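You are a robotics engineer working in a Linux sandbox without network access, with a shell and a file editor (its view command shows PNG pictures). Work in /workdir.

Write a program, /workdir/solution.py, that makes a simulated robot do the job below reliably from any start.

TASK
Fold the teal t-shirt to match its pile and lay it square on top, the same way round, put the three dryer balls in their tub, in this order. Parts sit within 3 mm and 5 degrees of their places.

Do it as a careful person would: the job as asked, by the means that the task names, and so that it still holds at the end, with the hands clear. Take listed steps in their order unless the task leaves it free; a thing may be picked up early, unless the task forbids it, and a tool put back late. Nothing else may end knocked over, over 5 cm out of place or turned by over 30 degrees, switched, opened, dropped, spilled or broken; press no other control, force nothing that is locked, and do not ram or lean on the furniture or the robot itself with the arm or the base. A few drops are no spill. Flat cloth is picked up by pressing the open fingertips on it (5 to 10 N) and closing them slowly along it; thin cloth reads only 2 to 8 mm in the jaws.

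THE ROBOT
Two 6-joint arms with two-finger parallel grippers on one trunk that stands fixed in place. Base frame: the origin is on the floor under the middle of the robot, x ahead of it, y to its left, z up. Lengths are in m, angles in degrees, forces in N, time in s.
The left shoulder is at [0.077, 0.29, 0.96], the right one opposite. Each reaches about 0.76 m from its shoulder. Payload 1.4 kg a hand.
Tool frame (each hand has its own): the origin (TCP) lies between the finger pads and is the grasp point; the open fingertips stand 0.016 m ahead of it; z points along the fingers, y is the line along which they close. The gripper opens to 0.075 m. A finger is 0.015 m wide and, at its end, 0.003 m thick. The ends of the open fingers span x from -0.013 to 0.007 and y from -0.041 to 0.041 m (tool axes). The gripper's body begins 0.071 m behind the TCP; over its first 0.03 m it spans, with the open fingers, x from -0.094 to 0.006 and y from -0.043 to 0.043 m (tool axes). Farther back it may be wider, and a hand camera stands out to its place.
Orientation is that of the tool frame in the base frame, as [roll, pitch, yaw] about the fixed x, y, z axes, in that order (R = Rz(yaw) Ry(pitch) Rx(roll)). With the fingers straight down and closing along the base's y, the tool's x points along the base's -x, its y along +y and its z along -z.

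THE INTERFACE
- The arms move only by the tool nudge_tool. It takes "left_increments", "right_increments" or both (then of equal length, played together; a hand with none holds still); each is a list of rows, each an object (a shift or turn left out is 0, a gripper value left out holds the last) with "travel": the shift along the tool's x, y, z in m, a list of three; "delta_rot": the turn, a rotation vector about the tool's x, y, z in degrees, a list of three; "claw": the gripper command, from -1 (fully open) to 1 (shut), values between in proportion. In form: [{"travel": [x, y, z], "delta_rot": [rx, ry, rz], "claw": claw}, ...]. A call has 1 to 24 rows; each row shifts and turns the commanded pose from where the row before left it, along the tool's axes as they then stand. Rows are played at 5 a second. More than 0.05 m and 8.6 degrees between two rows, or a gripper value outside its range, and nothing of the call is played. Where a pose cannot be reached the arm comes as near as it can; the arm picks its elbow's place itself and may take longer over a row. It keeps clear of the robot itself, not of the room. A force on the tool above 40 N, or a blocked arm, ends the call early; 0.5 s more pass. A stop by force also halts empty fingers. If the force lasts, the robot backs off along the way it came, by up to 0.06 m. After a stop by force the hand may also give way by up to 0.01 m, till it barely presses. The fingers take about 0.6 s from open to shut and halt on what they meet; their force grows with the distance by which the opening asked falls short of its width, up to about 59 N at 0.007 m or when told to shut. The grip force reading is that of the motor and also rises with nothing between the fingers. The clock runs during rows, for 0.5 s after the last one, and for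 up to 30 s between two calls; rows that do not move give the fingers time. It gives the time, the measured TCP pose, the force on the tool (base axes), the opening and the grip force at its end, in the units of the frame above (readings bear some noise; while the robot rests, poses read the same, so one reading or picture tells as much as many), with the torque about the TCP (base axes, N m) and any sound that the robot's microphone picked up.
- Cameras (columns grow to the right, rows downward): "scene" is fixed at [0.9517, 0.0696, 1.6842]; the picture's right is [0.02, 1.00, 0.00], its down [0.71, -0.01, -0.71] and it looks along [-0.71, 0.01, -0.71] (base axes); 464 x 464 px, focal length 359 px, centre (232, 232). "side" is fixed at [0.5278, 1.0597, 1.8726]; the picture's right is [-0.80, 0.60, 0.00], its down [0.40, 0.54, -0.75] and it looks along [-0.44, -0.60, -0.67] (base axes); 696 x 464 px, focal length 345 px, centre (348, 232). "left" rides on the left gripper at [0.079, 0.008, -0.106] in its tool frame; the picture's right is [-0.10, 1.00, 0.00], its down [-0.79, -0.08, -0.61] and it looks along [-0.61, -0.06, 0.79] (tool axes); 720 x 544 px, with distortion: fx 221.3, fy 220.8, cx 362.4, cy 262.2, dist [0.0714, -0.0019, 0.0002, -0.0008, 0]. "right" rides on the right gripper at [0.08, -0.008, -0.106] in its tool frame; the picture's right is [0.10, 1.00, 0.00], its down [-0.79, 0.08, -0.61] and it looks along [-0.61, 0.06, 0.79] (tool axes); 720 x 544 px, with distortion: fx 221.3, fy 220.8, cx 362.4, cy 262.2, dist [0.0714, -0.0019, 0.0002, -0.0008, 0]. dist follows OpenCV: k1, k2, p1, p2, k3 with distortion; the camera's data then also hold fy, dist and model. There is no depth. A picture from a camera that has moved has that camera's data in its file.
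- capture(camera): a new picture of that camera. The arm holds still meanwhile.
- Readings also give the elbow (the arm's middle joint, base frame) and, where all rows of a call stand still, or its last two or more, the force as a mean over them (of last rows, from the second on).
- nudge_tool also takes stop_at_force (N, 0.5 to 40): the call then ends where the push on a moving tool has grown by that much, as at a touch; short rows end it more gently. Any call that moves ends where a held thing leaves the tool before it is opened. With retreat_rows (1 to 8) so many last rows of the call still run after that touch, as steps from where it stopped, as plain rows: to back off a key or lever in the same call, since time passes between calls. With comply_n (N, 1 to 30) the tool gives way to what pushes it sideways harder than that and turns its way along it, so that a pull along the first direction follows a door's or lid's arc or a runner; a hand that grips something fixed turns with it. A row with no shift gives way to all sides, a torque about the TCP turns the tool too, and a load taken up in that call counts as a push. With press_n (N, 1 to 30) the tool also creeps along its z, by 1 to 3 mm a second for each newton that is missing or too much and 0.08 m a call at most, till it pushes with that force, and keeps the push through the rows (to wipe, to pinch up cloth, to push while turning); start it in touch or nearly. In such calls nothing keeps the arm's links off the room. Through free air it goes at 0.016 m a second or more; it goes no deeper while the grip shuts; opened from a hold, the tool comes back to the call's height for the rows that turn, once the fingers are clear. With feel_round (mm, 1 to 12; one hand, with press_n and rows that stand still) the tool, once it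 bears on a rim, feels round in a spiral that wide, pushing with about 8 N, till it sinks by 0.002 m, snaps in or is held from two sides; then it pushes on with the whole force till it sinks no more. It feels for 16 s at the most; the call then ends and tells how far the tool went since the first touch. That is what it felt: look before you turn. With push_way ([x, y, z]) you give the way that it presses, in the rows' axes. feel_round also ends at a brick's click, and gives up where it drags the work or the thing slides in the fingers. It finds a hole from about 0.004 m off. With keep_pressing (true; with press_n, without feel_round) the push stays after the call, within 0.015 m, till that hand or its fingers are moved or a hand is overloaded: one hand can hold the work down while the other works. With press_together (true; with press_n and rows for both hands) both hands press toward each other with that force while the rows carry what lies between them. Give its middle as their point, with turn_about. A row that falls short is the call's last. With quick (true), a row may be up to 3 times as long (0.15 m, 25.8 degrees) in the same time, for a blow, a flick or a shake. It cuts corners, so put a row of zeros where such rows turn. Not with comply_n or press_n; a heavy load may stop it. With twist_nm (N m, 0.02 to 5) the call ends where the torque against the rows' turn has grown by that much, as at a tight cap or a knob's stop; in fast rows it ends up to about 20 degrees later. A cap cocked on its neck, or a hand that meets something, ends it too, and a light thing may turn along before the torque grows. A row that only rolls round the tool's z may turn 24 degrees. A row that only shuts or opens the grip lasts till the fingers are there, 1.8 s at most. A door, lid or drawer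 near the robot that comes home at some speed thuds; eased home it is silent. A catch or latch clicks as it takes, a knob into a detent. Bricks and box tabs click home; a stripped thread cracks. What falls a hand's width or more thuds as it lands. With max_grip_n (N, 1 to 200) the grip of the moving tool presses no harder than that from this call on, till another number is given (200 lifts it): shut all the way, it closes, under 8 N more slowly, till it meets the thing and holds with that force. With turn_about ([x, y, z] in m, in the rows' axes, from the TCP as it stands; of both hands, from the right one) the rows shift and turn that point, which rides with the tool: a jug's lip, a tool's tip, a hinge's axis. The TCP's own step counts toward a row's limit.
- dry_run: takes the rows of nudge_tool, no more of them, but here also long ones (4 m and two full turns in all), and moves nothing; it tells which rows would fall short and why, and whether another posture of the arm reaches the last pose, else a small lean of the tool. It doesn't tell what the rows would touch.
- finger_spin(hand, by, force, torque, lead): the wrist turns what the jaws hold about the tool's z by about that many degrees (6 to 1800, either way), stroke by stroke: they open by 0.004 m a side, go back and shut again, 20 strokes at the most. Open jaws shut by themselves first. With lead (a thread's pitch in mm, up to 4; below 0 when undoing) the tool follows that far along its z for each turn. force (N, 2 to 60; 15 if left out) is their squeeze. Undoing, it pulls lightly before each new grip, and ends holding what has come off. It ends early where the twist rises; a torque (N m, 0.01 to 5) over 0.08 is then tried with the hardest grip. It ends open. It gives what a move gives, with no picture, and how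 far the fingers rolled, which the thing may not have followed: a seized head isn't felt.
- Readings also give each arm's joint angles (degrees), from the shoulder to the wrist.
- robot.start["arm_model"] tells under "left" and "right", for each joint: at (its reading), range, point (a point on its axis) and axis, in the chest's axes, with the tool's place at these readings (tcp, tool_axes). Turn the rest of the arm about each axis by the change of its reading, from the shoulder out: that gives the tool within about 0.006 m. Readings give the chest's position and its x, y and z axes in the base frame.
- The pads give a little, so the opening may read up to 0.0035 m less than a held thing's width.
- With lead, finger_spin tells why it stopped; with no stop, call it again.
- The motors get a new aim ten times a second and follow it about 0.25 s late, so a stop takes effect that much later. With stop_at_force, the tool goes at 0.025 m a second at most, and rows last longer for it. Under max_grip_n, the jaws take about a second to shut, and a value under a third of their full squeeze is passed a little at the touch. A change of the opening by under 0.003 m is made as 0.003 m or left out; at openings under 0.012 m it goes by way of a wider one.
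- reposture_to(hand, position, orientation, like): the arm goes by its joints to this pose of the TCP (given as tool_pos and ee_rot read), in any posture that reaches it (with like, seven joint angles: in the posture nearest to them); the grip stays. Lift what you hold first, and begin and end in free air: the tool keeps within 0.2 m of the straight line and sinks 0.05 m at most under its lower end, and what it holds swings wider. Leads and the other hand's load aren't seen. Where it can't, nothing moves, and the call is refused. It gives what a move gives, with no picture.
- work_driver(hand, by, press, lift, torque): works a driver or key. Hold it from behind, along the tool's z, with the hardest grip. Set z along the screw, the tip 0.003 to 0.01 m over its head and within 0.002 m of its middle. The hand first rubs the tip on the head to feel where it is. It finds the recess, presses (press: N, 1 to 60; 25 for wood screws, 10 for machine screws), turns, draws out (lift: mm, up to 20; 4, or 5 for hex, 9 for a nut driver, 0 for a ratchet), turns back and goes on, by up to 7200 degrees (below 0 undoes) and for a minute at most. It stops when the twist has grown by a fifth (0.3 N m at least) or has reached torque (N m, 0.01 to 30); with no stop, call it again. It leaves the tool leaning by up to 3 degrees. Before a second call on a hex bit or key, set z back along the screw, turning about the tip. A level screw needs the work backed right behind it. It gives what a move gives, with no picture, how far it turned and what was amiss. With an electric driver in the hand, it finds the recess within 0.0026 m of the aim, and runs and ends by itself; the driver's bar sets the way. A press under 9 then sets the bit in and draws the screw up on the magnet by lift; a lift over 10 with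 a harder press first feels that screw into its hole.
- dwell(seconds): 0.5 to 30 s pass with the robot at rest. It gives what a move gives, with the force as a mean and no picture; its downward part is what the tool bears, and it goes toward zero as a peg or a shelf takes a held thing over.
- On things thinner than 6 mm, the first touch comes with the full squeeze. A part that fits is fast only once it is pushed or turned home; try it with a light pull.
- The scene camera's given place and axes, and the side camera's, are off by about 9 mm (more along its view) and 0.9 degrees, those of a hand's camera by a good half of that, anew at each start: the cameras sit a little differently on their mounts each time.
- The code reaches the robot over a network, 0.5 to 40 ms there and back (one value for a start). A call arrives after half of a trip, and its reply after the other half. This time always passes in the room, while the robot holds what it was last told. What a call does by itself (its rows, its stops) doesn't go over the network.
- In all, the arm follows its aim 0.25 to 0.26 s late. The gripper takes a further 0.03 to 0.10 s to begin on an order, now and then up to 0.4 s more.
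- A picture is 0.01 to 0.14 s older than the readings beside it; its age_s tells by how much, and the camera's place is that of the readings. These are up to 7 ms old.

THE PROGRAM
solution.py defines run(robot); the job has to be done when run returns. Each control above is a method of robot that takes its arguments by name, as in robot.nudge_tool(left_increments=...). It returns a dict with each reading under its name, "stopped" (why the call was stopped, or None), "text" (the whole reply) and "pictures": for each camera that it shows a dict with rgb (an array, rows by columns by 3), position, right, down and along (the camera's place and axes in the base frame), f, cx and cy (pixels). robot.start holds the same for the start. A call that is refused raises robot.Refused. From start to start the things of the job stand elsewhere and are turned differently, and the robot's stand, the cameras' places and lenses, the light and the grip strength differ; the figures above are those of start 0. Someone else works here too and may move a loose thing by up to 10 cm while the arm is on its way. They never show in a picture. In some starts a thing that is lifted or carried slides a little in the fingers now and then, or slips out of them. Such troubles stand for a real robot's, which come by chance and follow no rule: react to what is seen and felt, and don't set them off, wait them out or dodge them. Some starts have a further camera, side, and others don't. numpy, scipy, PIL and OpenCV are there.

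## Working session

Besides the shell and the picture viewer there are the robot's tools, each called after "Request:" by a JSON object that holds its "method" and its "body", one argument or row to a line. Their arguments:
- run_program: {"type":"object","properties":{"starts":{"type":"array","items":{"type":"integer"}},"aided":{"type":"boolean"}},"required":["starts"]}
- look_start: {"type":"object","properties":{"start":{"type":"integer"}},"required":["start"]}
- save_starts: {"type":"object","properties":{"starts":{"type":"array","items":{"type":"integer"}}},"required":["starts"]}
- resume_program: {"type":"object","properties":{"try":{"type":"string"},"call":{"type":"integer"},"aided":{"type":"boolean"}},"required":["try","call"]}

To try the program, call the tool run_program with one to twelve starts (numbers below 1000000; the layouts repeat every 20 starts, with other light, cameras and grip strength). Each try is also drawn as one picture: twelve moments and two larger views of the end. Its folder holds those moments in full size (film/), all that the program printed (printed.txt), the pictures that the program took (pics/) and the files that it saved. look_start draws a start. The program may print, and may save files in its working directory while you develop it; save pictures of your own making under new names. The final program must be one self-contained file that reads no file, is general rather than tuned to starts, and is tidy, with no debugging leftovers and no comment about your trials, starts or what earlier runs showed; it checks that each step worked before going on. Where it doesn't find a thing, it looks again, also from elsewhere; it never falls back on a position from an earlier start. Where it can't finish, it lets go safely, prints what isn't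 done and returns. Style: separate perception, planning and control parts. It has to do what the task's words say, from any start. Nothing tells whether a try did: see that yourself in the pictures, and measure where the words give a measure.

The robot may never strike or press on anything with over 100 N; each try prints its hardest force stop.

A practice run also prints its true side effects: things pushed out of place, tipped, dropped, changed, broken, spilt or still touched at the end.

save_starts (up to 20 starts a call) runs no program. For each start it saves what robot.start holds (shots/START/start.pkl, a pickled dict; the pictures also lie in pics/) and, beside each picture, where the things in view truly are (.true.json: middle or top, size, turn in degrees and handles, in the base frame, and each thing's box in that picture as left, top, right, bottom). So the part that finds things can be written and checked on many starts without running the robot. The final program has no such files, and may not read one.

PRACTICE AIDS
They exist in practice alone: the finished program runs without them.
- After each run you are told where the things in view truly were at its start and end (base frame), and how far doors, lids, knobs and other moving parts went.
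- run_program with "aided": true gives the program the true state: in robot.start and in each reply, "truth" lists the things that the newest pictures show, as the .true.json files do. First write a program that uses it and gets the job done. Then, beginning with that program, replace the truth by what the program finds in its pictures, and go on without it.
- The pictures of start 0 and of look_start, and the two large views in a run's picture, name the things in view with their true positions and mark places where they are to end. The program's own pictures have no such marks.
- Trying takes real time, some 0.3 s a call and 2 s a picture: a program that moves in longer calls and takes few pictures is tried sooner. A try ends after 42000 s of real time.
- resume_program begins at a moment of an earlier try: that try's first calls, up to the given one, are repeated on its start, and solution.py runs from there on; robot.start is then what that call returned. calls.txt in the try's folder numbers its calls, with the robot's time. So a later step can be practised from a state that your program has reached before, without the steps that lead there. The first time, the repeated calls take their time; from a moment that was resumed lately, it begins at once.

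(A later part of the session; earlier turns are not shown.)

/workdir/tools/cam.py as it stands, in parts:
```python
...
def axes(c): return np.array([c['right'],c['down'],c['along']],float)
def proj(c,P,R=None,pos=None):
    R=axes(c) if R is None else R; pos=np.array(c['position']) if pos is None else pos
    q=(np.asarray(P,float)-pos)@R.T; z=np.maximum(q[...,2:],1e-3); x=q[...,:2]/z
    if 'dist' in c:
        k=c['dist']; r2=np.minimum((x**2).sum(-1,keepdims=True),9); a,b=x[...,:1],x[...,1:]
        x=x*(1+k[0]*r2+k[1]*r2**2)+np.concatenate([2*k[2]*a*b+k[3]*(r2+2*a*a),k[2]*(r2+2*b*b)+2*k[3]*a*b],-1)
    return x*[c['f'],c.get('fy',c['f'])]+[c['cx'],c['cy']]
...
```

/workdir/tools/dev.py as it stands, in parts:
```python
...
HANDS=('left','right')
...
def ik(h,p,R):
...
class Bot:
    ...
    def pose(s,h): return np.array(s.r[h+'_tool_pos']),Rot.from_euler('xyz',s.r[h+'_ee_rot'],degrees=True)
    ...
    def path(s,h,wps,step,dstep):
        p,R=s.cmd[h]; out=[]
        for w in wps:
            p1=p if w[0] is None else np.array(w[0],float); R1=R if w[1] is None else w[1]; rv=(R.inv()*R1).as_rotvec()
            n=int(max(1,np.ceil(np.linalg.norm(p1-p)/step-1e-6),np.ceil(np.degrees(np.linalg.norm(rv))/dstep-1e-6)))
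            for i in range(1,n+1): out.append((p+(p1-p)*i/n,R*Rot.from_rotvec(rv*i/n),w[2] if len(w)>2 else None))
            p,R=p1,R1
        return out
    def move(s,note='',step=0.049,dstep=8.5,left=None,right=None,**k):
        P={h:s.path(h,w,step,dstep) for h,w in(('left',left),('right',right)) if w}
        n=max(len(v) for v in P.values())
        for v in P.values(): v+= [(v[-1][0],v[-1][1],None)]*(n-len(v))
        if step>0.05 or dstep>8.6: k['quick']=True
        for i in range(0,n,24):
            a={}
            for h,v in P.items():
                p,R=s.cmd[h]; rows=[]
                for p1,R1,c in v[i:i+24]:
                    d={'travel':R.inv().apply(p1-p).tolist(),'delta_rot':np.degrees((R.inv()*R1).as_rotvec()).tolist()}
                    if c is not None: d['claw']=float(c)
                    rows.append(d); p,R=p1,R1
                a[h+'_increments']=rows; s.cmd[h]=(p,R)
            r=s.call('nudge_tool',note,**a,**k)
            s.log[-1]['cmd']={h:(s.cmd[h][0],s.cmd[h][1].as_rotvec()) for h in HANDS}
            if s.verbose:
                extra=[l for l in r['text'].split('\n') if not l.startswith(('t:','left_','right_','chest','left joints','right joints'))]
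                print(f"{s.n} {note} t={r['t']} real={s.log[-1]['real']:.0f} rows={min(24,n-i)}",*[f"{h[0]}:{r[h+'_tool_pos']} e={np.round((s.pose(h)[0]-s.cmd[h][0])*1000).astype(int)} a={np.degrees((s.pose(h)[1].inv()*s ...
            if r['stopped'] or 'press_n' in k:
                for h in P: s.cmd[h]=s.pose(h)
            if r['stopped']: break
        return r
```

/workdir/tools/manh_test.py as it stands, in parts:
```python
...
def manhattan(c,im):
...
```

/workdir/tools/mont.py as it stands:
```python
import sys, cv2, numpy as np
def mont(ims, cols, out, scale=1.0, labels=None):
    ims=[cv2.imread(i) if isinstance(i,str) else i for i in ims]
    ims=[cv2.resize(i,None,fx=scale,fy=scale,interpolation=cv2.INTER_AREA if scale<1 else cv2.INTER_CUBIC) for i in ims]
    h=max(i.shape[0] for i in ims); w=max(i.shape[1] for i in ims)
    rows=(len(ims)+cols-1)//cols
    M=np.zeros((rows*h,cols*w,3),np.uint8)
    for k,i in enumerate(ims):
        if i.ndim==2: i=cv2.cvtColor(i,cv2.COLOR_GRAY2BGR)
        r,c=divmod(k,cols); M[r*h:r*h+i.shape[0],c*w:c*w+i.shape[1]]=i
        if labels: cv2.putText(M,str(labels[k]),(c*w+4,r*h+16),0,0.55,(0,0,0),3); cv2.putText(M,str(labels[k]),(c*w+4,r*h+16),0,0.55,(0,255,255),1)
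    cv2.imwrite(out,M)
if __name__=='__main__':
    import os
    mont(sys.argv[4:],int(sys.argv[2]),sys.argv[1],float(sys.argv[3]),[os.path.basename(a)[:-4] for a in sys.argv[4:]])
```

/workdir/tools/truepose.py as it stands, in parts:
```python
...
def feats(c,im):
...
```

View /workdir/view/a.png

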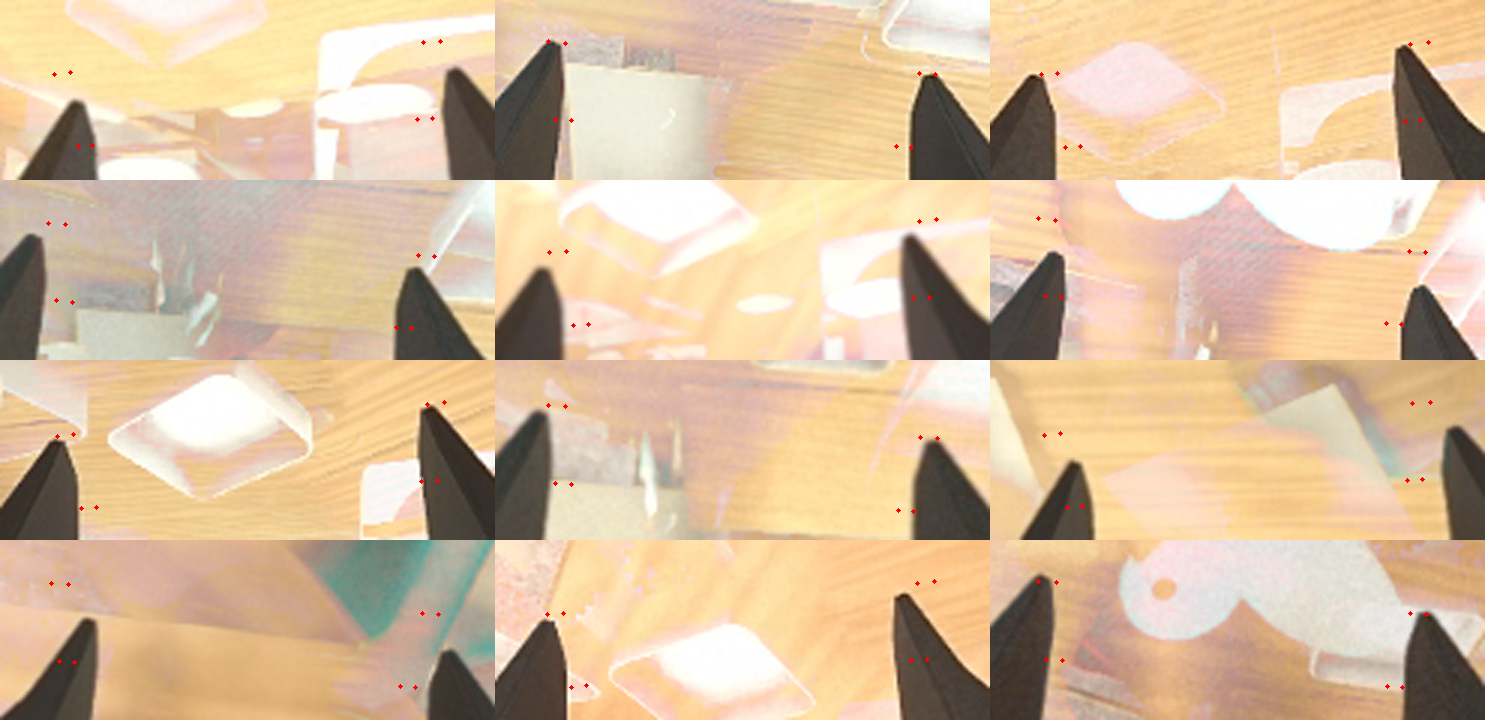

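```bash
cd /workdir; cat > tools/manh_test3.py <<'E'
from manh_test import *
from scipy.optimize import least_squares
TIPS=np.array([[0.003,-0.039,0.016],[0.003,0.039,0.016]])
data=[]; 
for st in (0,1,2,4,5,6,8,10,13,14,15,17):
    d=f'/workdir/runs/005_start{st}/'; L=pickle.load(open(d+'log.pkl','rb'))
    for h in HANDS:
        Es=[e for e in L if e['name']=='capture' and e['args']['camera']==h and e['note'][:3]=='cal']
        if not Es: continue
        im=np.array([cv2.imread(d+e['file']) for e in Es]).max(0).max(-1)
        e=Es[0]; R=Rot.from_euler('xyz',e['read'][h+'_ee_rot'],degrees=True); p=np.array(e['read'][h+'_tool_pos']); c=e['cam']
        U=[]
        for u in proj(c,p+R.apply(TIPS)).astype(int):
            w=im[u[1]-22:u[1]+23,u[0]-22:u[0]+23]; m=np.argwhere(w<(int(w.min())+np.median(w[:6]))/2); t=m[m[:,0]<=m[:,0].min()+1]
            U.append([u[0]-22+t[:,1].mean()+0.5,u[1]-22+m[:,0].min()])
        s=least_squares(lambda s:np.r_[(proj(c,p+R.apply(TIPS-s))-U).ravel(),s/0.004],np.zeros(3),x_scale=0.001).x
        print(st,h,(s*1000).round(1))
        for e in Es:
            im=cv2.imread(d+e['file']); c=e['cam']; E,sd,n=manhattan(c,im); R=Rot.from_euler('xyz',e['read'][h+'_ee_rot'],degrees=True); p=np.array(e['read'][h+'_tool_pos'])
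            _,B=tp.feats(c,im); q=np.array(c['position']); obs=[]
            for dd,a in B:
                dd=E.apply(dd@axes(c)); P=q+dd*(0.773-q[2])/dd[2]; j=np.linalg.norm(tp.BALLS-P,axis=1).argmin(); dist=np.linalg.norm(tp.BALLS[j]-q)
                if 0.6<a/(np.pi*(0.0225/dist)**2)<1.2 and np.linalg.norm(P-tp.BALLS[j])<0.035: obs.append((dd,tp.BALLS[j]))
            if len(obs)>=2 and e['note'] in('cal0','cal1','cal4'): data.append((st,h,e['note'],p,R,q,s,E,obs))
pickle.dump(data,open('/tmp/cal.pkl','wb'))
for use in (0,1):
  for pz in (0.016,-0.05,-0.106,-0.166,-0.24):
   for px in (0,0.04,0.08):
    er=[]
    for st,h,n,p,R,q,s,E,obs in data:
        piv=p+R.apply([px,0,pz]); cq=piv+E.apply(q+use*R.apply(s)-piv)
        er.append(np.mean([np.linalg.norm(np.cross(b-cq,dd)) for dd,b in obs]))
    print(use,px,pz,np.round(np.percentile(er,[50,90])*1000,1),len(er))
E
cd tools; python manh_test3.py
```

```text
0 left [2.1 0.2 3.8]
0 right [-0.1  4.9 -2.1]
1 left [-0.2  2.   6. ]
1 right [-4.5  0.6  0.6]
2 left [-1.  -3.6  6.6]
2 right [-5.6  0.3  2.9]
4 left [-4.5  3.   1. ]
4 right [-4.3  3.6  5.3]
5 left [-7.4 -1.3  4.2]
5 right [ 7.1  0.  -4.8]
6 left [-2.2  3.5  2.3]
6 right [ 1.6 -1.7  3.8]
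8 left [-4.5  1.4  2. ]
8 right [-7.   1.7  6.9]
10 left [-1.4 -5.4  6.6]
10 right [ 2.5 -5.6  2.9]
13 left [-0.7  3.6 -2.1]
13 right [-7.3  0.2  3.9]
14 left [ 2.5 -5.7 -5.3]
14 right [ 0.1  4.5 -1.3]
15 left [-1.6  0.1  4.4]
15 right [-2.9 -3.7  0.1]
17 left [1.6 1.3 2.1]
17 right [-3.6  8.5 -1.2]
0 0 0.016 [ 5.6 12. ] 53
0 0.04 0.016 [ 5.8 13.5] 53
0 0.08 0.016 [ 5.5 13.7] 53
0 0 -0.05 [ 5.6 10.6] 53
0 0.04 -0.05 [ 5.4 11.3] 53
0 0.08 -0.05 [ 5.8 13.7] 53
0 0 -0.106 [ 6.9 10.6] 53
0 0.04 -0.106 [ 6.5 10.1] 53
0 0.08 -0.106 [ 6.5 11.2] 53
0 0 -0.166 [ 7.1 13.3] 53
0 0.04 -0.166 [ 7.5 13.2] 53
0 0.08 -0.166 [ 7.8 13.2] 53
0 0 -0.24 [ 8.6 17.2] 53
0 0.04 -0.24 [10.3 17. ] 53
0 0.08 -0.24 [10.7 17. ] 53
1 0 0.016 [6.  9.4] 53
1 0.04 0.016 [5.7 9.5] 53
1 0.08 0.016 [ 6. 11.] 53
1 0 -0.05 [5.6 9.4] 53
1 0.04 -0.05 [5.4 8.9] 53
1 0.08 -0.05 [ 5.7 10. ] 53
1 0 -0.106 [ 5.4 10.5] 53
1 0.04 -0.106 [ 5.4 10.6] 53
1 0.08 -0.106 [ 6.1 10.9] 53
1 0 -0.166 [ 5.6 12.6] 53
1 0.04 -0.166 [ 5.7 13. ] 53
1 0.08 -0.166 [ 6.7 13.3] 53
1 0 -0.24 [ 7.4 16.8] 53
1 0.04 -0.24 [ 7.9 17.1] 53
1 0.08 -0.24 [ 8.4 17. ] 53
```

```bash
cd /workdir
mkdir -p src; python - <<'E'
import json,pickle
s=pickle.load(open('/workdir/shots/3/start.pkl','rb'))
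print([k for k in s]); print({k:(v if k!='rgb' else v.shape) for k,v in s['pictures']['left'].items()})
import glob
for t in json.load(open(glob.glob('/workdir/shots/3/pics/*scene*.true.json')[0])) if True else []: print(t)
E
```

```text
['stopped', 'text', 't', 'left_tool_pos', 'left_ee_rot', 'left_force', 'left_moment', 'left_gripper_width', 'left_finger_force', 'left_joint angles', 'left_elbow', 'right_tool_pos', 'right_ee_rot', 'right_force', 'right_moment', 'right_gripper_width', 'right_finger_force', 'right_joint angles', 'right_elbow', 'chest position', 'chest axes', 'pictures', 'arm_model']
{'position': array([0.2233, 0.1489, 1.094 ]), 'right': array([ 0.0946,  0.9954, -0.0112]), 'down': array([ 0.787 , -0.0679,  0.6132]), 'along': array([ 0.6096, -0.0668, -0.7898]), 'f': 221.3, 'cx': 362.4, 'cy': 262.2, 'fy': 220.8, 'dist': array([ 0.0714, -0.0019,  0.0002, -0.0008,  0.    ]), 'model': 'radial', 'age_s': 0.109, 'rgb': (544, 720, 3)}
time_s
things
```

```bash
cd /workdir; python - <<'E'
import sys; sys.path.insert(0,'tools')
from mont import *; import glob
T=[]
for st in (0,2,4,5,6,8,10,13,14,15,17):
    f=glob.glob(f'runs/005_start{st}/my/*right_cal1.jpg')+glob.glob(f'runs/005_start{st}/my/*right_cal4.jpg')
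    if len(f)==2: T.append(cv2.imread(f[1])[0:300,200:600])
mont(T,4,'view/a.png')
E
```

```text
(no output)
```

View /workdir/view/a.png

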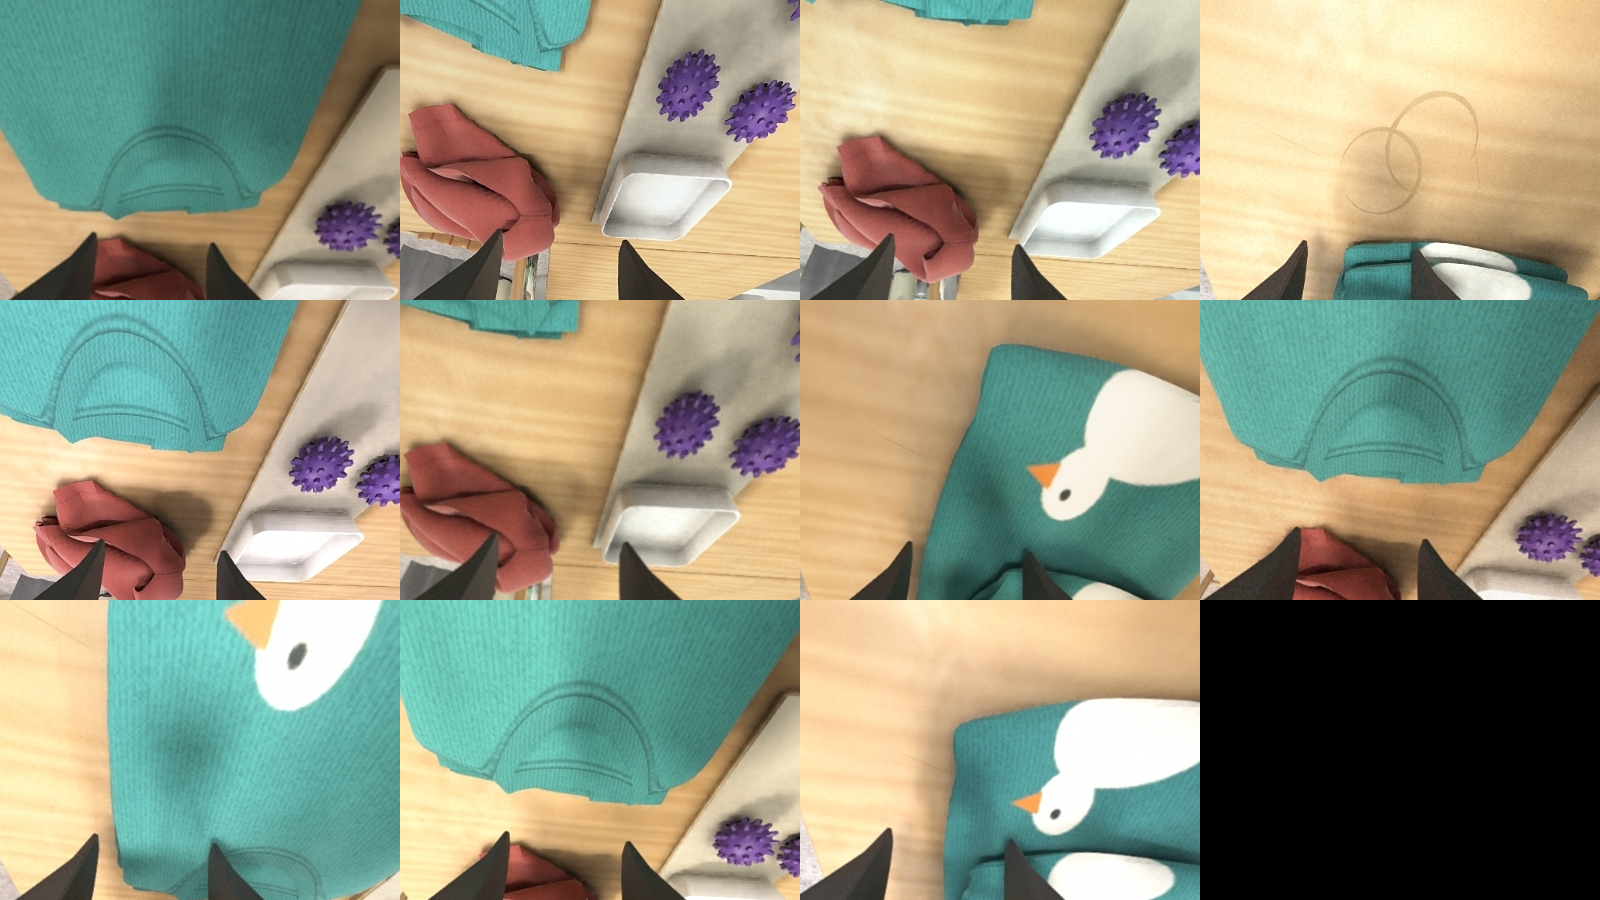

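```bash
cd /workdir; python - <<'E'
import pickle
s=pickle.load(open('/workdir/shots/3/start.pkl','rb'))
for j in s['arm_model']['left']['joints'] if 'joints' in s['arm_model']['left'] else [s['arm_model']['left']]: print(j)
E
ls runs/005_start2/pics | head -12
cat > src/10_geometry.py <<'E'
"""Fold the teal t-shirt, lay it on its pile, then put the three dryer balls in their tub."""
from dataclasses import dataclass

import cv2
import numpy as np
from scipy import ndimage
from scipy.optimize import least_squares
from scipy.spatial.transform import Rotation, Slerp

HANDS = ("left", "right")
OTHER = {"left": "right", "right": "left"}


class Trouble(Exception):
    """A step did not come off."""


# ======================================================================================
# Geometry
# ======================================================================================

def unit(vector):
    vector = np.asarray(vector, float)
    return vector / max(np.linalg.norm(vector), 1e-9)


def distance(a, b):
    return float(np.linalg.norm(np.subtract(a, b)))


def heading_of(vector):
    return float(np.degrees(np.arctan2(vector[1], vector[0])))


def way_of(heading):
    return np.array([np.cos(np.radians(heading)), np.sin(np.radians(heading))])


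def left_of(way):
    return np.array([-way[1], way[0]])


def wrap(angle, period=360.0):
    return (angle + period / 2) % period - period / 2


def at(place, height):
    return np.array([place[0], place[1], height], float)


def attitude(heading=0.0, lean=0.0, roll=0.0):
    """Fingers down, leant out toward the heading, then rolled. Unrolled jaws close across the heading."""
    angles = np.stack(np.broadcast_arrays(heading, np.negative(lean), roll), -1)
    return Rotation.from_euler("ZYZ", angles, degrees=True) * Rotation.from_euler("y", 180, degrees=True)
E
cat > src/30_motion.py <<'E'


# ======================================================================================
# Planning: what the arms can reach, and the rows that take them there
# ======================================================================================

SHOULDER = {"left": np.array([0.06, 0.3, 0.96]), "right": np.array([0.06, -0.3, 0.96])}
UPPER_ARM, FOREARM, WRIST_LINK = 0.264, 0.252, 0.074
WRIST_IN_TOOL = np.array([-0.0434, 0.0, -0.1666])
ROW_TIME = 0.2
# Spheres (x, y, z, radius in the tool frame) that enclose the camera, the gripper's body and the wrist.
HAND_SPHERES = np.array([[0.079, 0, -0.110, 0.026], [-0.066, 0.02, -0.092, 0.030], [-0.066, -0.02, -0.092, 0.030],
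                         [-0.020, 0.02, -0.092, 0.030], [-0.020, -0.02, -0.092, 0.030],
                         [-0.043, 0, -0.160, 0.042], [-0.043, 0, -0.230, 0.042]])


def bearing(hand, place):
    place = np.asarray(place)
    return np.degrees(np.arctan2(place[..., 1] - SHOULDER[hand][1], place[..., 0] - SHOULDER[hand][0]))


def reach_margin(hand, places, axes):
    """Room, in about degrees, that the joints have left at these tool poses; below 0 out of reach."""
    wrist = places + axes @ WRIST_IN_TOOL - SHOULDER[hand]
    radius = np.hypot(wrist[..., 0], wrist[..., 1])
    out = np.stack([wrist[..., 0] / radius, wrist[..., 1] / radius, np.zeros_like(radius)], -1)
    side = np.cross([0, 0, 1.0], out)
    fingers = axes[..., 2]
    swing = np.arcsin(np.clip((fingers * side).sum(-1), -1, 1))
    pitch = np.arctan2((fingers * out).sum(-1), fingers[..., 2]) % (2 * np.pi)
    forward = radius - 0.02 - WRIST_LINK * np.sin(pitch)
    upward = wrist[..., 2] - WRIST_LINK * np.cos(pitch)
    span = np.hypot(forward, upward)
    elbow = np.arccos(np.clip((span ** 2 - UPPER_ARM ** 2 - FOREARM ** 2) / (2 * UPPER_ARM * FOREARM), -1, 1))
    shoulder = np.arctan2(forward, upward) - np.arctan2(FOREARM * np.sin(elbow), UPPER_ARM + FOREARM * np.cos(elbow))
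    link = out * np.sin(pitch)[..., None] + np.array([0, 0, 1.0]) * np.cos(pitch)[..., None]
    unrolled = np.cross(side, link)
    roll = np.arctan2((axes[..., 0] * np.cross(fingers, unrolled)).sum(-1), (axes[..., 0] * unrolled).sum(-1))
    joints = np.degrees([1.53 - abs(pitch - shoulder - elbow - 0.24), 1.53 - abs(swing), 2.05 - abs(roll),
                         shoulder + 1.5, 2.05 - shoulder, 2.75 - elbow])
    return np.minimum(joints.min(0) - 1.0, (UPPER_ARM + FOREARM - 0.006 - span) * 500)


def hand_spheres(places, axes):
    """Centres of the hand's spheres, shaped (..., sphere, 3)."""
    return np.asarray(places)[..., None, :] + np.swapaxes(axes @ HAND_SPHERES[:, :3].T, -1, -2)


def lean_into_reach(hand, places, wishes):
    """The wished attitudes along a path, each leant out from the shoulder by as little as its reach needs."""
    leans = np.arange(0.0, 131.0, 2.0)
    pivots = -np.stack([-np.sin(np.radians(bearing(hand, places))), np.cos(np.radians(bearing(hand, places))),
                        np.zeros(len(places))], -1)
    turns = Rotation.from_rotvec((pivots[:, None] * leans[:, None]).reshape(-1, 3), degrees=True).as_matrix()
    axes = turns.reshape(len(places), -1, 3, 3) @ wishes.as_matrix()[:, None]
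    reachable = reach_margin(hand, places[:, None], axes) > 1.0
    if not reachable.any(1).all():
        raise Trouble(f"the {hand} hand cannot reach {places[~reachable.any(1)][0].round(2)}")
    return Rotation.from_rotvec(pivots * leans[reachable.argmax(1), None], degrees=True) * wishes


def plan_rows(starts, paths, speeds):
    """Poses, one a row, along paths that the hands go together.

    starts: hand -> (place, attitude, wished attitude); paths: hand -> [(place, wished attitude)];
    speeds: m/s for each leg."""
    shares = np.linspace(0, 1, 13)[1:]
    quick = max(speeds) > 0.24
    steps = np.repeat(speeds, len(shares)) * ROW_TIME
    tracks, durations = {}, np.full(len(steps), 1e-4)
    for hand, path in paths.items():
        place, turn, wish = starts[hand]
        corners = np.array([place] + [point for point, _ in path])
        stations = (np.arange(len(path))[:, None] + shares).ravel()
        places = np.column_stack([np.interp(stations, range(len(corners)), column) for column in corners.T])
        wishes = Slerp(range(len(corners)), Rotation.concatenate([wish] + [w for _, w in path]))(stations)
        turns = Rotation.concatenate([turn, lean_into_reach(hand, places, wishes)])
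        places = np.vstack([place, places])
        turned = np.degrees((turns[:-1].inv() * turns[1:]).magnitude())
        durations = np.max([durations, np.linalg.norm(np.diff(places, axis=0), axis=1) / steps,
                            turned / (20.0 if quick else 8.2)], axis=0)
        tracks[hand] = places, turns
    legs = durations.reshape(len(speeds), -1)
    clock = np.r_[0, np.cumsum(legs * (np.ceil(legs.sum(1) - 0.02).clip(1) / legs.sum(1))[:, None])]
    ticks = np.minimum(np.arange(1, round(clock[-1]) + 1), clock[-1])
    return {hand: (np.column_stack([np.interp(ticks, clock, column) for column in places.T]), Slerp(clock, turns)(ticks))
            for hand, (places, turns) in tracks.items()}, quick


def choose_attitude(hand, place, jaws, table, obstacles=(), slack=25.0, above=0.07):
    """Attitude with level jaws that close about along the heading jaws (None: any way), fit to work at the place
    and above it, with the hand clear of the table and of the obstacles (spheres). None if there is none."""
    headings, leans = [grid.ravel() for grid in np.meshgrid(np.arange(-180, 180, 5.0), np.arange(-30, 46, 2.5))]
    turns = attitude(headings, leans)
    axes = turns.as_matrix()
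    margin = np.minimum(reach_margin(hand, place - [0, 0, 0.012], axes), reach_margin(hand, place + [0, 0, above], axes))
    centres = hand_spheres(place, axes)
    clearance = (centres[..., 2] - HAND_SPHERES[:, 3]).min(-1) - table + 0.012
    for sphere in obstacles:
        gaps = np.linalg.norm(centres - sphere[:3], axis=-1) - HAND_SPHERES[:, 3] - sphere[3]
        clearance = np.minimum(clearance, gaps.min(-1))
    cost = (leans / 25) ** 2 + (wrap(headings - bearing(hand, place)) / 110) ** 4 + 3 / (1 + margin.clip(0))
    cost += (1 - clearance / 0.035).clip(0) ** 2 * 3
    if jaws is not None:
        cost += (wrap(headings + 90 - jaws, 180) / slack) ** 2
    cost[(margin < 1.5) | (clearance < 0.012)] = np.inf
    return turns[cost.argmin()] if np.isfinite(cost.min()) else None
E
cat > src/40_control.py <<'E'


# ======================================================================================
# Control: the arms and their fingers
# ======================================================================================

FULL_OPENING = 0.075


def claw_for(opening):
    return float(np.clip(1 - 2 * opening / FULL_OPENING, -1, 1))


class Arms:
    """Moves the hands to places in the base frame, keeping track of the poses they were last told."""

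    def __init__(self, robot):
        self.robot = robot
        self.reading = robot.start
        self.aim = {hand: (self.place(hand), self.turn(hand)) for hand in HANDS}
        self.wish = {hand: self.turn(hand) for hand in HANDS}

    @property
    def time(self):
        return self.reading["t"]

    def place(self, hand):
        return np.array(self.reading[f"{hand}_tool_pos"], float)

    def turn(self, hand):
        return Rotation.from_euler("xyz", self.reading[f"{hand}_ee_rot"], degrees=True)

    def opening(self, hand):
        return self.reading[f"{hand}_gripper_width"]

    def lag(self, hand):
        """How far the hand stands off the place it was told."""
        return self.place(hand) - self.aim[hand][0]

    def spheres(self, hand):
        return np.column_stack([hand_spheres(self.place(hand), self.turn(hand).as_matrix()), HAND_SPHERES[:, 3]])

    def plan(self, paths, speed):
        """Rows for paths of places, or of (place, attitude); a place alone keeps the attitude."""
        full = {}
        for hand, path in paths.items():
            full[hand], wish = [], self.wish[hand]
            for point in path:
                place, wish = point if isinstance(point, tuple) else (point, wish)
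                full[hand].append((np.array(place, float), wish))
        legs = len(next(iter(full.values())))
        poses, quick = plan_rows({hand: (*self.aim[hand], self.wish[hand]) for hand in paths}, full,
                                 np.broadcast_to(speed, legs))
        rows = {}
        for hand, (places, turns) in poses.items():
            before = Rotation.concatenate([self.aim[hand][1], turns])[:-1].inv()
            travels = before.apply(np.diff(np.vstack([self.aim[hand][0], places]), axis=0))
            rows[hand] = [{"travel": travel.tolist(), "delta_rot": turn.tolist()}
                          for travel, turn in zip(travels, (before * turns).as_rotvec(degrees=True))]
        return rows, poses, {hand: path[-1][1] for hand, path in full.items()}, quick

    def move(self, paths, speed=0.5, opening=None, rest=0, **options):
        rows, poses, wishes, quick = self.plan(paths, speed)
        count = len(next(iter(rows.values())))
        for hand in rows:
            if opening is not None:
                rows[hand][0]["claw"] = claw_for(opening)
            rows[hand] += [{"travel": [0.0, 0.0, 0.0]}] * rest
        if quick:
            options["quick"] = True
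        for first in range(0, count + rest, 24):
            self.send({hand: rows[hand][first:first + 24] for hand in rows}, **options)
            last = min(first + 24, count) - 1
            for hand, (places, turns) in poses.items():
                self.aim[hand] = places[last], turns[last]
        self.wish.update(wishes)

    def grip(self, hands, opening, **options):
        self.send({hand: [{"claw": claw_for(opening)}] for hand in hands}, **options)

    def wait(self, seconds):
        self.reading = self.robot.dwell(seconds=seconds)

    def send(self, rows, **options):
        try:
            self.reading = self.robot.nudge_tool(**{f"{hand}_increments": rows[hand] for hand in rows}, **options)
        except self.robot.Refused as refusal:
            raise Trouble(f"a move was refused: {refusal}") from refusal
        if self.reading["stopped"] or "out of reach" in self.reading["text"]:
            for hand in rows:
                self.aim[hand], self.wish[hand] = (self.place(hand), self.turn(hand)), self.turn(hand)
            raise Trouble(self.reading["stopped"] or "a hand fell short of its aim")
E
cat > src/20_camera.py <<'E'


# ======================================================================================
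# Perception: the hand cameras and the view from above
# ======================================================================================

FINGERTIPS = np.array([[0.005, -0.039, 0.014], [0.005, 0.039, 0.014]])


def hand_outline(shape):
    """The part of a hand camera's picture in which the hand itself may show."""
    mask = np.zeros(shape[:2], np.uint8)
    cv2.fillPoly(mask, [np.array([(285, 222), (440, 222), (600, 365), (600, 544), (130, 544), (130, 365)])], 1)
    return mask > 0


class View:
    """A hand camera's picture, and the camera's pose."""

    def __init__(self, picture, tcp, turn):
        self.rgb = np.ascontiguousarray(picture["rgb"])
        self.lens = np.array([[picture["f"], 0, picture["cx"]], [0, picture.get("fy", picture["f"]), picture["cy"]], [0, 0, 1]])
        self.dist = np.array(picture.get("dist", np.zeros(5)), float)
        self.axes = np.array([picture["right"], picture["down"], picture["along"]], float)
        self.position = np.array(picture["position"], float)
        self.tcp, self.turn = tcp, turn

    def pixels(self, points):
        local = (np.asarray(points, float) - self.position) @ self.axes.T
        flat = local[..., :2] / np.maximum(local[..., 2:], 1e-3)
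        square = np.minimum((flat ** 2).sum(-1, keepdims=True), 9.0)
        return flat * (1 + self.dist[0] * square + self.dist[1] * square ** 2) * self.lens.diagonal()[:2] + self.lens[:2, 2]

    def rays(self, pixels):
        flat = cv2.undistortPointsIter(np.asarray(pixels, float).reshape(-1, 1, 2), self.lens, self.dist, None, None,
                                       (cv2.TERM_CRITERIA_COUNT, 25, 0)).reshape(-1, 2)
        rays = np.column_stack([flat, np.ones(len(flat))]) @ self.axes
        return rays / np.linalg.norm(rays, axis=1, keepdims=True)

    def sample(self, points):
        """Colours at a grid of points, and which of them this view really shows."""
        pixels = (self.pixels(points) - 0.5).astype(np.float32)
        hand = hand_outline(self.rgb.shape) & ~is_teal(self.rgb) & ~is_wood(self.rgb)
        free = cv2.erode((~hand).astype(np.uint8), np.ones((5, 5), np.uint8), borderValue=0)
        return (cv2.remap(self.rgb, pixels, None, cv2.INTER_LINEAR, borderMode=cv2.BORDER_REPLICATE),
                cv2.remap(free, pixels, None, cv2.INTER_NEAREST) > 0)

    def correct(self, mount_error, tilt):
        """Shift the camera on its mount, and turn the whole hand about its fingers."""
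        self.position = self.tcp + tilt.apply(self.position + self.turn.apply(mount_error) - self.tcp)
        self.axes = tilt.apply(self.axes)


def find_mount_error(views):
    """How far the camera sits off its given place on the hand, from where the open fingertips show."""
    view = views[0]
    brightest = np.max([v.rgb.max(-1) for v in views], axis=0).astype(float)
    found = []
    for column, row in view.pixels(view.tcp + view.turn.apply(FINGERTIPS)).astype(int):
        window = brightest[row - 22:row + 23, column - 22:column + 23]
        finger = np.argwhere(window < (window.min() + np.median(window[:6])) / 2)
        top = finger[:, 0].min()
        found.append([column - 21.5 + finger[finger[:, 0] <= top + 1, 1].mean(), row - 22 + top])

    def misfit(shift):
        return np.r_[(view.pixels(view.tcp + view.turn.apply(FINGERTIPS - shift)) - found).ravel(), shift / 0.004]

    shift = least_squares(misfit, np.zeros(3), x_scale=0.001).x
    return shift if np.linalg.norm(shift) < 0.016 else np.zeros(3)


def find_tilt(view, guess, doubt):
    """The turn that makes the straight edges in the picture upright, or level and square to the robot."""
    segments = cv2.createLineSegmentDetector().detect(cv2.cvtColor(view.rgb, cv2.COLOR_RGB2GRAY))[0]
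    if segments is None:
        return guess
    segments = segments.reshape(-1, 2, 2) + 0.5
    lengths = np.linalg.norm(segments[:, 0] - segments[:, 1], axis=1)
    columns, rows = np.clip(segments.mean(1), 0, np.array(view.rgb.shape[1::-1]) - 1).astype(int).T
    keep = (lengths > 14) & ~hand_outline(view.rgb.shape)[rows, columns]
    if keep.sum() < 10:
        return guess
    segments, lengths = segments[keep], lengths[keep]
    normals = np.cross(view.rays(segments[:, 0]), view.rays(segments[:, 1]))
    normals /= np.linalg.norm(normals, axis=1, keepdims=True)
    offsets = np.stack(np.meshgrid(*[np.radians(np.linspace(-doubt, doubt, 13))] * 3), -1).reshape(-1, 3)
    trials = Rotation.from_rotvec(offsets) * guess
    misses = np.abs(trials.as_matrix() @ normals.T).min(1)
    tilt = trials[(np.exp(-0.5 * (misses / 0.02) ** 2) @ lengths).argmax()]
    noise = 0.004 + 0.18 / lengths
    stiffness = (3 / np.radians(doubt)) ** 2
    for width in (3, 2, 1.5, 1, 1, 1, 1):
        turned = tilt.apply(normals)
        along = np.eye(3)[np.abs(turned).argmin(1)]
        miss, slope = (turned * along).sum(1), np.cross(turned, along)
        weighted = slope.T / noise ** 2 / (1 + (miss / (width * noise)) ** 2) ** 2
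        pull = weighted @ miss + stiffness * (tilt * guess.inv()).as_rotvec()
        tilt = Rotation.from_rotvec(-np.linalg.solve(weighted @ slope + stiffness * np.eye(3), pull)) * tilt
    return tilt


def shares(rgb):
    rgb = rgb.astype(np.float32)
    return np.moveaxis(rgb / (rgb.sum(-1, keepdims=True) + 12), -1, 0)


def is_teal(rgb):
    red, green, blue = shares(rgb)
    return (green + blue - 2 * red > 0.2) & (blue < 1.3 * green) & (green < 1.45 * blue)


def is_wood(rgb):
    red, green, blue = shares(rgb)
    return (red - blue > 0.085) & (green - blue > 0.35 * (red - blue)) & (red > 0.99 * green) & (rgb.max(-1) > 95)


def is_purple(rgb):
    red, green, blue = shares(rgb)
    return (blue - green > 0.13) & (red - green > 0.03)


def is_white(rgb):
    return (np.ptp(shares(rgb), axis=0) < 0.07) & (rgb.min(-1) > 110)


class Grid:
    """Square cells over a level area; arrays on it have x along their rows' index and y along their columns'."""

    def __init__(self, low, high, step=0.002):
        self.low, self.step = np.array(low, float), step
        self.shape = tuple(np.round((np.array(high) - self.low) / step).astype(int) + 1)

    def points(self, height):
        places = self.place(np.moveaxis(np.indices(self.shape), 0, -1))
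        return np.dstack([places, np.full(self.shape, height)])

    def place(self, cells):
        return self.low + np.asarray(cells) * self.step

    def cell(self, places):
        return np.round((np.asarray(places)[..., :2] - self.low) / self.step).astype(int)

    def value(self, array, places):
        cells = np.clip(self.cell(places), 0, np.array(self.shape) - 1)
        return array[cells[..., 0], cells[..., 1]]

    def disc(self, radius):
        return cv2.getStructuringElement(cv2.MORPH_ELLIPSE, (2 * round(radius / self.step) + 1,) * 2)

    def paint(self, corners):
        mask = np.zeros(self.shape, np.uint8)
        cv2.fillPoly(mask, [np.round((np.asarray(corners) - self.low)[:, ::-1] / self.step * 8).astype(np.int32)], 1, shift=3)
        return mask > 0


class Eyes:
    """Takes pictures with the hand cameras and puts their poses right, since the wrists' readings are degrees off."""

    def __init__(self, robot, arms):
        self.robot, self.arms = robot, arms
        self.mount_error = {hand: np.zeros(3) for hand in HANDS}
        self.usual_tilt = {}

    def shoot(self, hand):
        picture = self.robot.capture(camera=hand)["pictures"][hand]
        return View(picture, self.arms.place(hand), self.arms.turn(hand))

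    def calibrate(self, hand, views):
        self.mount_error[hand] = find_mount_error(views)
        tilts = []
        for view in views:
            tilt = find_tilt(view, Rotation.identity(), 8.0)
            tilts.append(self.arm_swing(hand, view).inv().apply(tilt.as_rotvec()))
            view.correct(self.mount_error[hand], tilt)
        self.usual_tilt[hand] = np.median(tilts, axis=0)

    def look(self, hand):
        view = self.shoot(hand)
        guess = Rotation.from_rotvec(self.arm_swing(hand, view).apply(self.usual_tilt[hand]))
        view.correct(self.mount_error[hand], find_tilt(view, guess, 4.0))
        return view

    @staticmethod
    def arm_swing(hand, view):
        return Rotation.from_euler("z", bearing(hand, view.tcp + view.turn.apply(WRIST_IN_TOOL)), degrees=True)
E
cat > tools/build.py <<'E'
"""build.py [exp file]: src/*.py (+ dev harness + experiment) -> solution.py"""
import sys,glob
t=''.join(open(f).read() for f in sorted(glob.glob('/workdir/src/*.py')))
if len(sys.argv)>1:
    t+='\n\n'+open('/workdir/tools/harness.py').read()
    for f in sys.argv[1:]: t+='\n\n'+open(f).read()
open('/workdir/solution.py','w').write(t); compile(t,'solution.py','exec'); print(len(t.split('\n')),'lines')
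E
cat > tools/harness.py <<'E'
import os, sys, time, pickle, traceback
class Late(BaseException): pass
class Logged:
    "records every call in log.pkl"
    def __init__(s,robot,minutes=None):
        s.robot=robot; s.start=robot.start; s.Refused=robot.Refused; s.n=0; s.t0=time.time(); s.minutes=minutes
        s.truth=robot.start.get('truth'); s.now=robot.start.get('t',0); s.f=open('log.pkl','wb'); s.txt=open('notes.txt','w')
        tag=os.path.basename(os.getcwd()); s.number=int(tag.split('start')[1].split('_')[0]) if 'start' in tag else 0
        s.dump({'name':'start',**{a:b for a,b in robot.start.items() if a!='pictures'}})
    def dump(s,e): pickle.dump(e,s.f); s.f.flush()
    def note(s,*a): print(f'{s.n} t={s.now:.0f}',*a,file=s.txt,flush=True)
    def thing(s,name): return [t for t in s.truth if t['name']==name]
    def __getattr__(s,name):
        def call(**k):
            if s.minutes and time.time()-s.t0>60*s.minutes: s.minutes=None; raise Late()
            t=time.time(); r=getattr(s.robot,name)(**k); s.n+=1
            e={a:b for a,b in r.items() if a!='pictures'}; f=sys._getframe(1); st=[]
            while f and len(st)<8: st.append(f.f_code.co_name); f=f.f_back
            e.update(name=name,args=k,real=time.time()-t,n=s.n,stack=st[::-1])
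            if name=='capture': e['cam']={a:b for a,b in r['pictures'][k['camera']].items() if a!='rgb'}
            if r.get('truth'): s.truth=r['truth']
            s.now=r.get('t',s.now); s.dump(e); return r
        return call
E
mkdir -p exp; cat > exp/p1.py <<'E'
def dry(bot,arms,paths):
    try: rows,poses,_,q=arms.plan(paths,0.7)
    except Trouble as t: return 'IK '+str(t)
    r=bot.dry_run(**{h+'_increments':rows[h][:24] for h in rows}); return r['text'][:260].replace('\n',' | ')
def main(bot):
    arms=Arms(bot); eyes=Eyes(bot,arms)
    V=[((0.31,0.27,0.99),attitude(0,3),(0.31,-0.33,0.99),attitude(0,3)),
       ((0.42,0.22,1.07),attitude(0,22),(0.42,-0.25,1.07),attitude(0,22)),
       ((0.47,0.40,0.97),attitude(0,10),(0.55,-0.2,0.95),attitude(0,15)),
       ((0.33,0.12,1.06),attitude(0,18),(0.28,-0.4,1.06),attitude(0,18))]
    views={h:[] for h in HANDS}
    for pl,Rl,pr,Rr in V:
        arms.move({'left':[(pl,Rl)],'right':[(pr,Rr)]},rest=1)
        for h in HANDS: views[h].append(eyes.shoot(h))
        bot.note('lag',arms.lag('left').round(3),arms.lag('right').round(3))
    for h in HANDS: eyes.calibrate(h,views[h])
    arms.move({'left':[((0.4,0.3,1.0),attitude(0,10))],'right':[((0.4,-0.3,1.0),attitude(0,10))]})
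    if bot.number%4==0:
        for z in (0.77,0.85,1.0,1.2,1.3):
            for y in (-0.1,0.02,0.15,0.3):
                out=[]
                for x in (0.30,0.26,0.22,0.18):
                    for roll in (0,90,-90):
                        R=attitude(roll,0)
                        t=dry(bot,arms,{'right':[((0.36,y,max(z,0.85)),R),((x,y,z),R)]}); out.append('IK' if t[:2]=='IK' else 'body' if 'body' in t else 'short' if 'short by' in t else 'ok')
                bot.note('R',z,y,*out)
        bot.note(dry(bot,arms,{'right':[((0.4,0,0.9),attitude(0,0))]})); bot.note(dry(bot,arms,{'right':[((0.16,0,0.9),attitude(0,0))]}))
    if bot.number%4==1:
        for hl,hr,ll,lr in ((0,0,0,0),(-90,90,0,0),(-90,90,15,15),(-90,90,30,30),(-45,45,0,0),(-45,45,20,20)):
            for sep in (0.3,0.25,0.2,0.16,0.12):
                bot.note('pair',hl,hr,ll,sep,dry(bot,arms,{'left':[((0.35,0.3,0.9),attitude(hl,ll)),((0.35,0.1+sep/2,0.85),attitude(hl,ll))],'right':[((0.35,-0.1,0.9),attitude(hr,lr)),((0.35,0.1-sep/2,0.85),attitude(hr,lr))]})[:130])
        for p in ((0.28,-0.3,0.81),(0.24,-0.3,0.81),(0.4,-0.3,0.81),(0.48,-0.29,0.81),(0.45,-0.3,1.05),(0.3,-0.3,1.05)):
            for hd in (0,-45,-90,-135): bot.note('pileL',p,hd,dry(bot,arms,{'right':[((0.4,-0.55,1.0),attitude(0,10))]*2,'left':[((0.35,-0.1,0.95),attitude(hd,0)),(p,attitude(hd,0))]})[:130])
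    balls=sorted([np.array(t['centre']) for t in bot.thing('dryer ball')],key=lambda b:-b[0]); tub=np.array([0.675,-0.15])
    spots=[tub+[0.028,0],tub+[-0.025,0.029],tub+[-0.025,-0.029]]
    for k,b in enumerate(balls):
        obs=[np.r_[o,0.025] for o in balls[k+1:]]
        R=choose_attitude('right',b,None,0.75,obs)
        arms.move({'right':[(b+[0,0,0.14],R),b+[0,0,0.07]]},opening=0.075,rest=1); eyes.look('right')
        lag=arms.lag('right'); arms.move({'right':[b-lag]},0.1); bot.note('ball',k,(arms.place('right')-b).round(3))
        arms.grip(['right'],0,max_grip_n=(8,15,25)[bot.number%3]); bot.note('w',arms.opening('right'))
        s=at(spots[k],0.79); R=choose_attitude('right',s,None,0.75,obs); bot.note('R',R and R.apply([0,0,1]).round(2),R and R.apply([0,1,0]).round(2))
        arms.move({'right':[b+[0,0,0.09],(s+[0,0,0.06],R)]},0.2,rest=1); eyes.look('right'); lag=arms.lag('right')
        arms.move({'right':[s-lag]},0.1); bot.note('drop',(arms.place('right')-s).round(3),arms.opening('right'))
        arms.grip(['right'],0.06); arms.move({'right':[s+[0,0,0.07],((0.55,-0.2,0.95),attitude(0,15))]},0.2,opening=0.075,rest=1); eyes.look('right')
    bot.capture(camera='scene')
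def run(robot):
    bot=Logged(robot,12)
    try: main(bot)
    except BaseException: bot.note(traceback.format_exc()); print('failed')
    print(time.strftime('%X',time.gmtime(bot.t0)),time.strftime('%X'))
E
python tools/build.py exp/p1.py; python - <<'E'
import sys; sys.path.insert(0,'/workdir'); sys.path.insert(0,'/workdir/tools')
from solution import *; import dev
rng=np.random.default_rng(0)
for i in range(6):
    p=rng.uniform([0.25,-0.1,0.76],[0.6,0.5,1.1]); R=attitude(*rng.uniform([-60,0,-60],[60,50,60])); print(dev.ik('left',p,R)[1:],reach_margin('left',p,R.as_matrix()))
for h in HANDS:
  for x in (0.25,0.4,0.5,0.55,0.6,0.63,0.66,0.69):
    print(h,x,[('%4.0f/%2.0f'%(wrap(heading_of(R.apply([0,1,0])),180),np.degrees(np.arccos(-R.apply([0,0,1])[2]))) if (R:=choose_attitude(h,np.array([x,y,0.757]),0,0.74)) is not None else '   -   ') for y in (-0.05,0.02,0.1,0.2,0.33,0.45)])
E
```

```text
{'at': [28.8, 11.99, 0.01, 89.57, 78.04, 89.39, 28.84], 'range': [[-148.0, 173.0], [-88.0, 118.0], [0.0, 0.0], [2.0, 175.0], [-88.0, 88.0], [2.0, 178.0], [-118.0, 118.0]], 'point': [[0.06, 0.3, -0.0409], [0.0775, 0.2903, 0.0], [0.0775, 0.2903, 0.0], [0.1256, 0.2639, 0.2582], [0.3465, 0.1425, 0.2679], [0.3815, 0.1233, 0.1942], [0.347, 0.1418, 0.1586]], 'axis': [[0.0, 0.0, -1.0], [0.4817, 0.8763, 0.0], [0.0, 0.0, 0.0], [0.4817, 0.8763, 0.0], [0.4817, 0.8763, 0.0], [0.8763, -0.4817, 0.0068], [-0.0009, 0.0126, 0.9999]], 'slides': [False, False, False, False, False, False, False], 'tcp': [0.3031, 0.1401, 0.0276], 'tool_axes': [[-1.0, -0.0008, -0.0009], [-0.0008, 0.9999, -0.0126], [0.0009, -0.0126, -0.9999]]}
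000_left.json
000_left.png
000_right.json
000_right.png
000_scene.json
000_scene.png
000_side.json
000_side.png
002_left.json
002_left.png
003_right.json
003_right.png
517 lines
(np.float64(0.15594665663607854), np.float64(64.55460746532653)) 63.21715012034248
(np.float64(0.13228417388189861), np.float64(47.32194878274115)) 45.98449143775711
(np.float64(-0.01534864881567033), np.float64(26.441313000345943)) -10.674324407835112
(np.float64(0.2907566681562469), np.float64(32.94894564212174)) 28.263326386237893
(np.float64(-0.030504522002522183), np.float64(-30.18264566255384)) -31.520103007537887
(np.float64(0.0979419937002845), np.float64(53.671841805187185)) 45.97099685014225
left 0.25 ['   0/ 0', '   0/ 0', '   0/ 0', '   0/ 0', '  -5/nan', '   0/ 0']
left 0.4 ['   0/ 7', '   0/ 2', '   0/ 0', '   5/nan', '  -5/nan', '   0/ 0']
left 0.5 ['  10/28', '   5/17', '   0/ 5', '   5/nan', '  -5/nan', '   0/ 2']
left 0.55 ['  15/40', '  15/30', '  10/20', '   0/ 7', '  -5/ 2', '  -5/15']
left 0.6 ['  30/45', '  25/40', '  20/35', '  15/15', ' -20/12', ' -10/23']
left 0.63 ['   -   ', '  30/45', '  25/42', '  20/27', ' -25/25', ' -25/40']
left 0.66 ['   -   ', '   -   ', '  35/45', '  35/42', ' -40/42', ' -35/45']
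left 0.69 ['   -   ', '   -   ', '  70/45', '  50/45', ' -50/45', ' -55/45']
right 0.25 ['   0/ 0', '   0/ 0', '   0/ 2', '   0/20', ' -10/45', '   -   ']
right 0.4 ['   0/ 0', '   0/ 5', '   0/17', ' -10/35', '   -   ', '   -   ']
right 0.5 ['   0/13', '  -5/25', ' -15/35', '   -   ', '   -   ', '   -   ']
right 0.55 [' -10/28', ' -15/35', ' -25/42', '   -   ', '   -   ', '   -   ']
right 0.6 [' -20/40', ' -30/42', '   -   ', '   -   ', '   -   ', '   -   ']
right 0.63 [' -30/42', ' -45/45', '   -   ', '   -   ', '   -   ', '   -   ']
right 0.66 [' -45/45', '   -   ', '   -   ', '   -   ', '   -   ', '   -   ']
right 0.69 ['   -   ', '   -   ', '   -   ', '   -   ', '   -   ', '   -   ']<stdin>:8: RuntimeWarning: invalid value encountered in arccos
```

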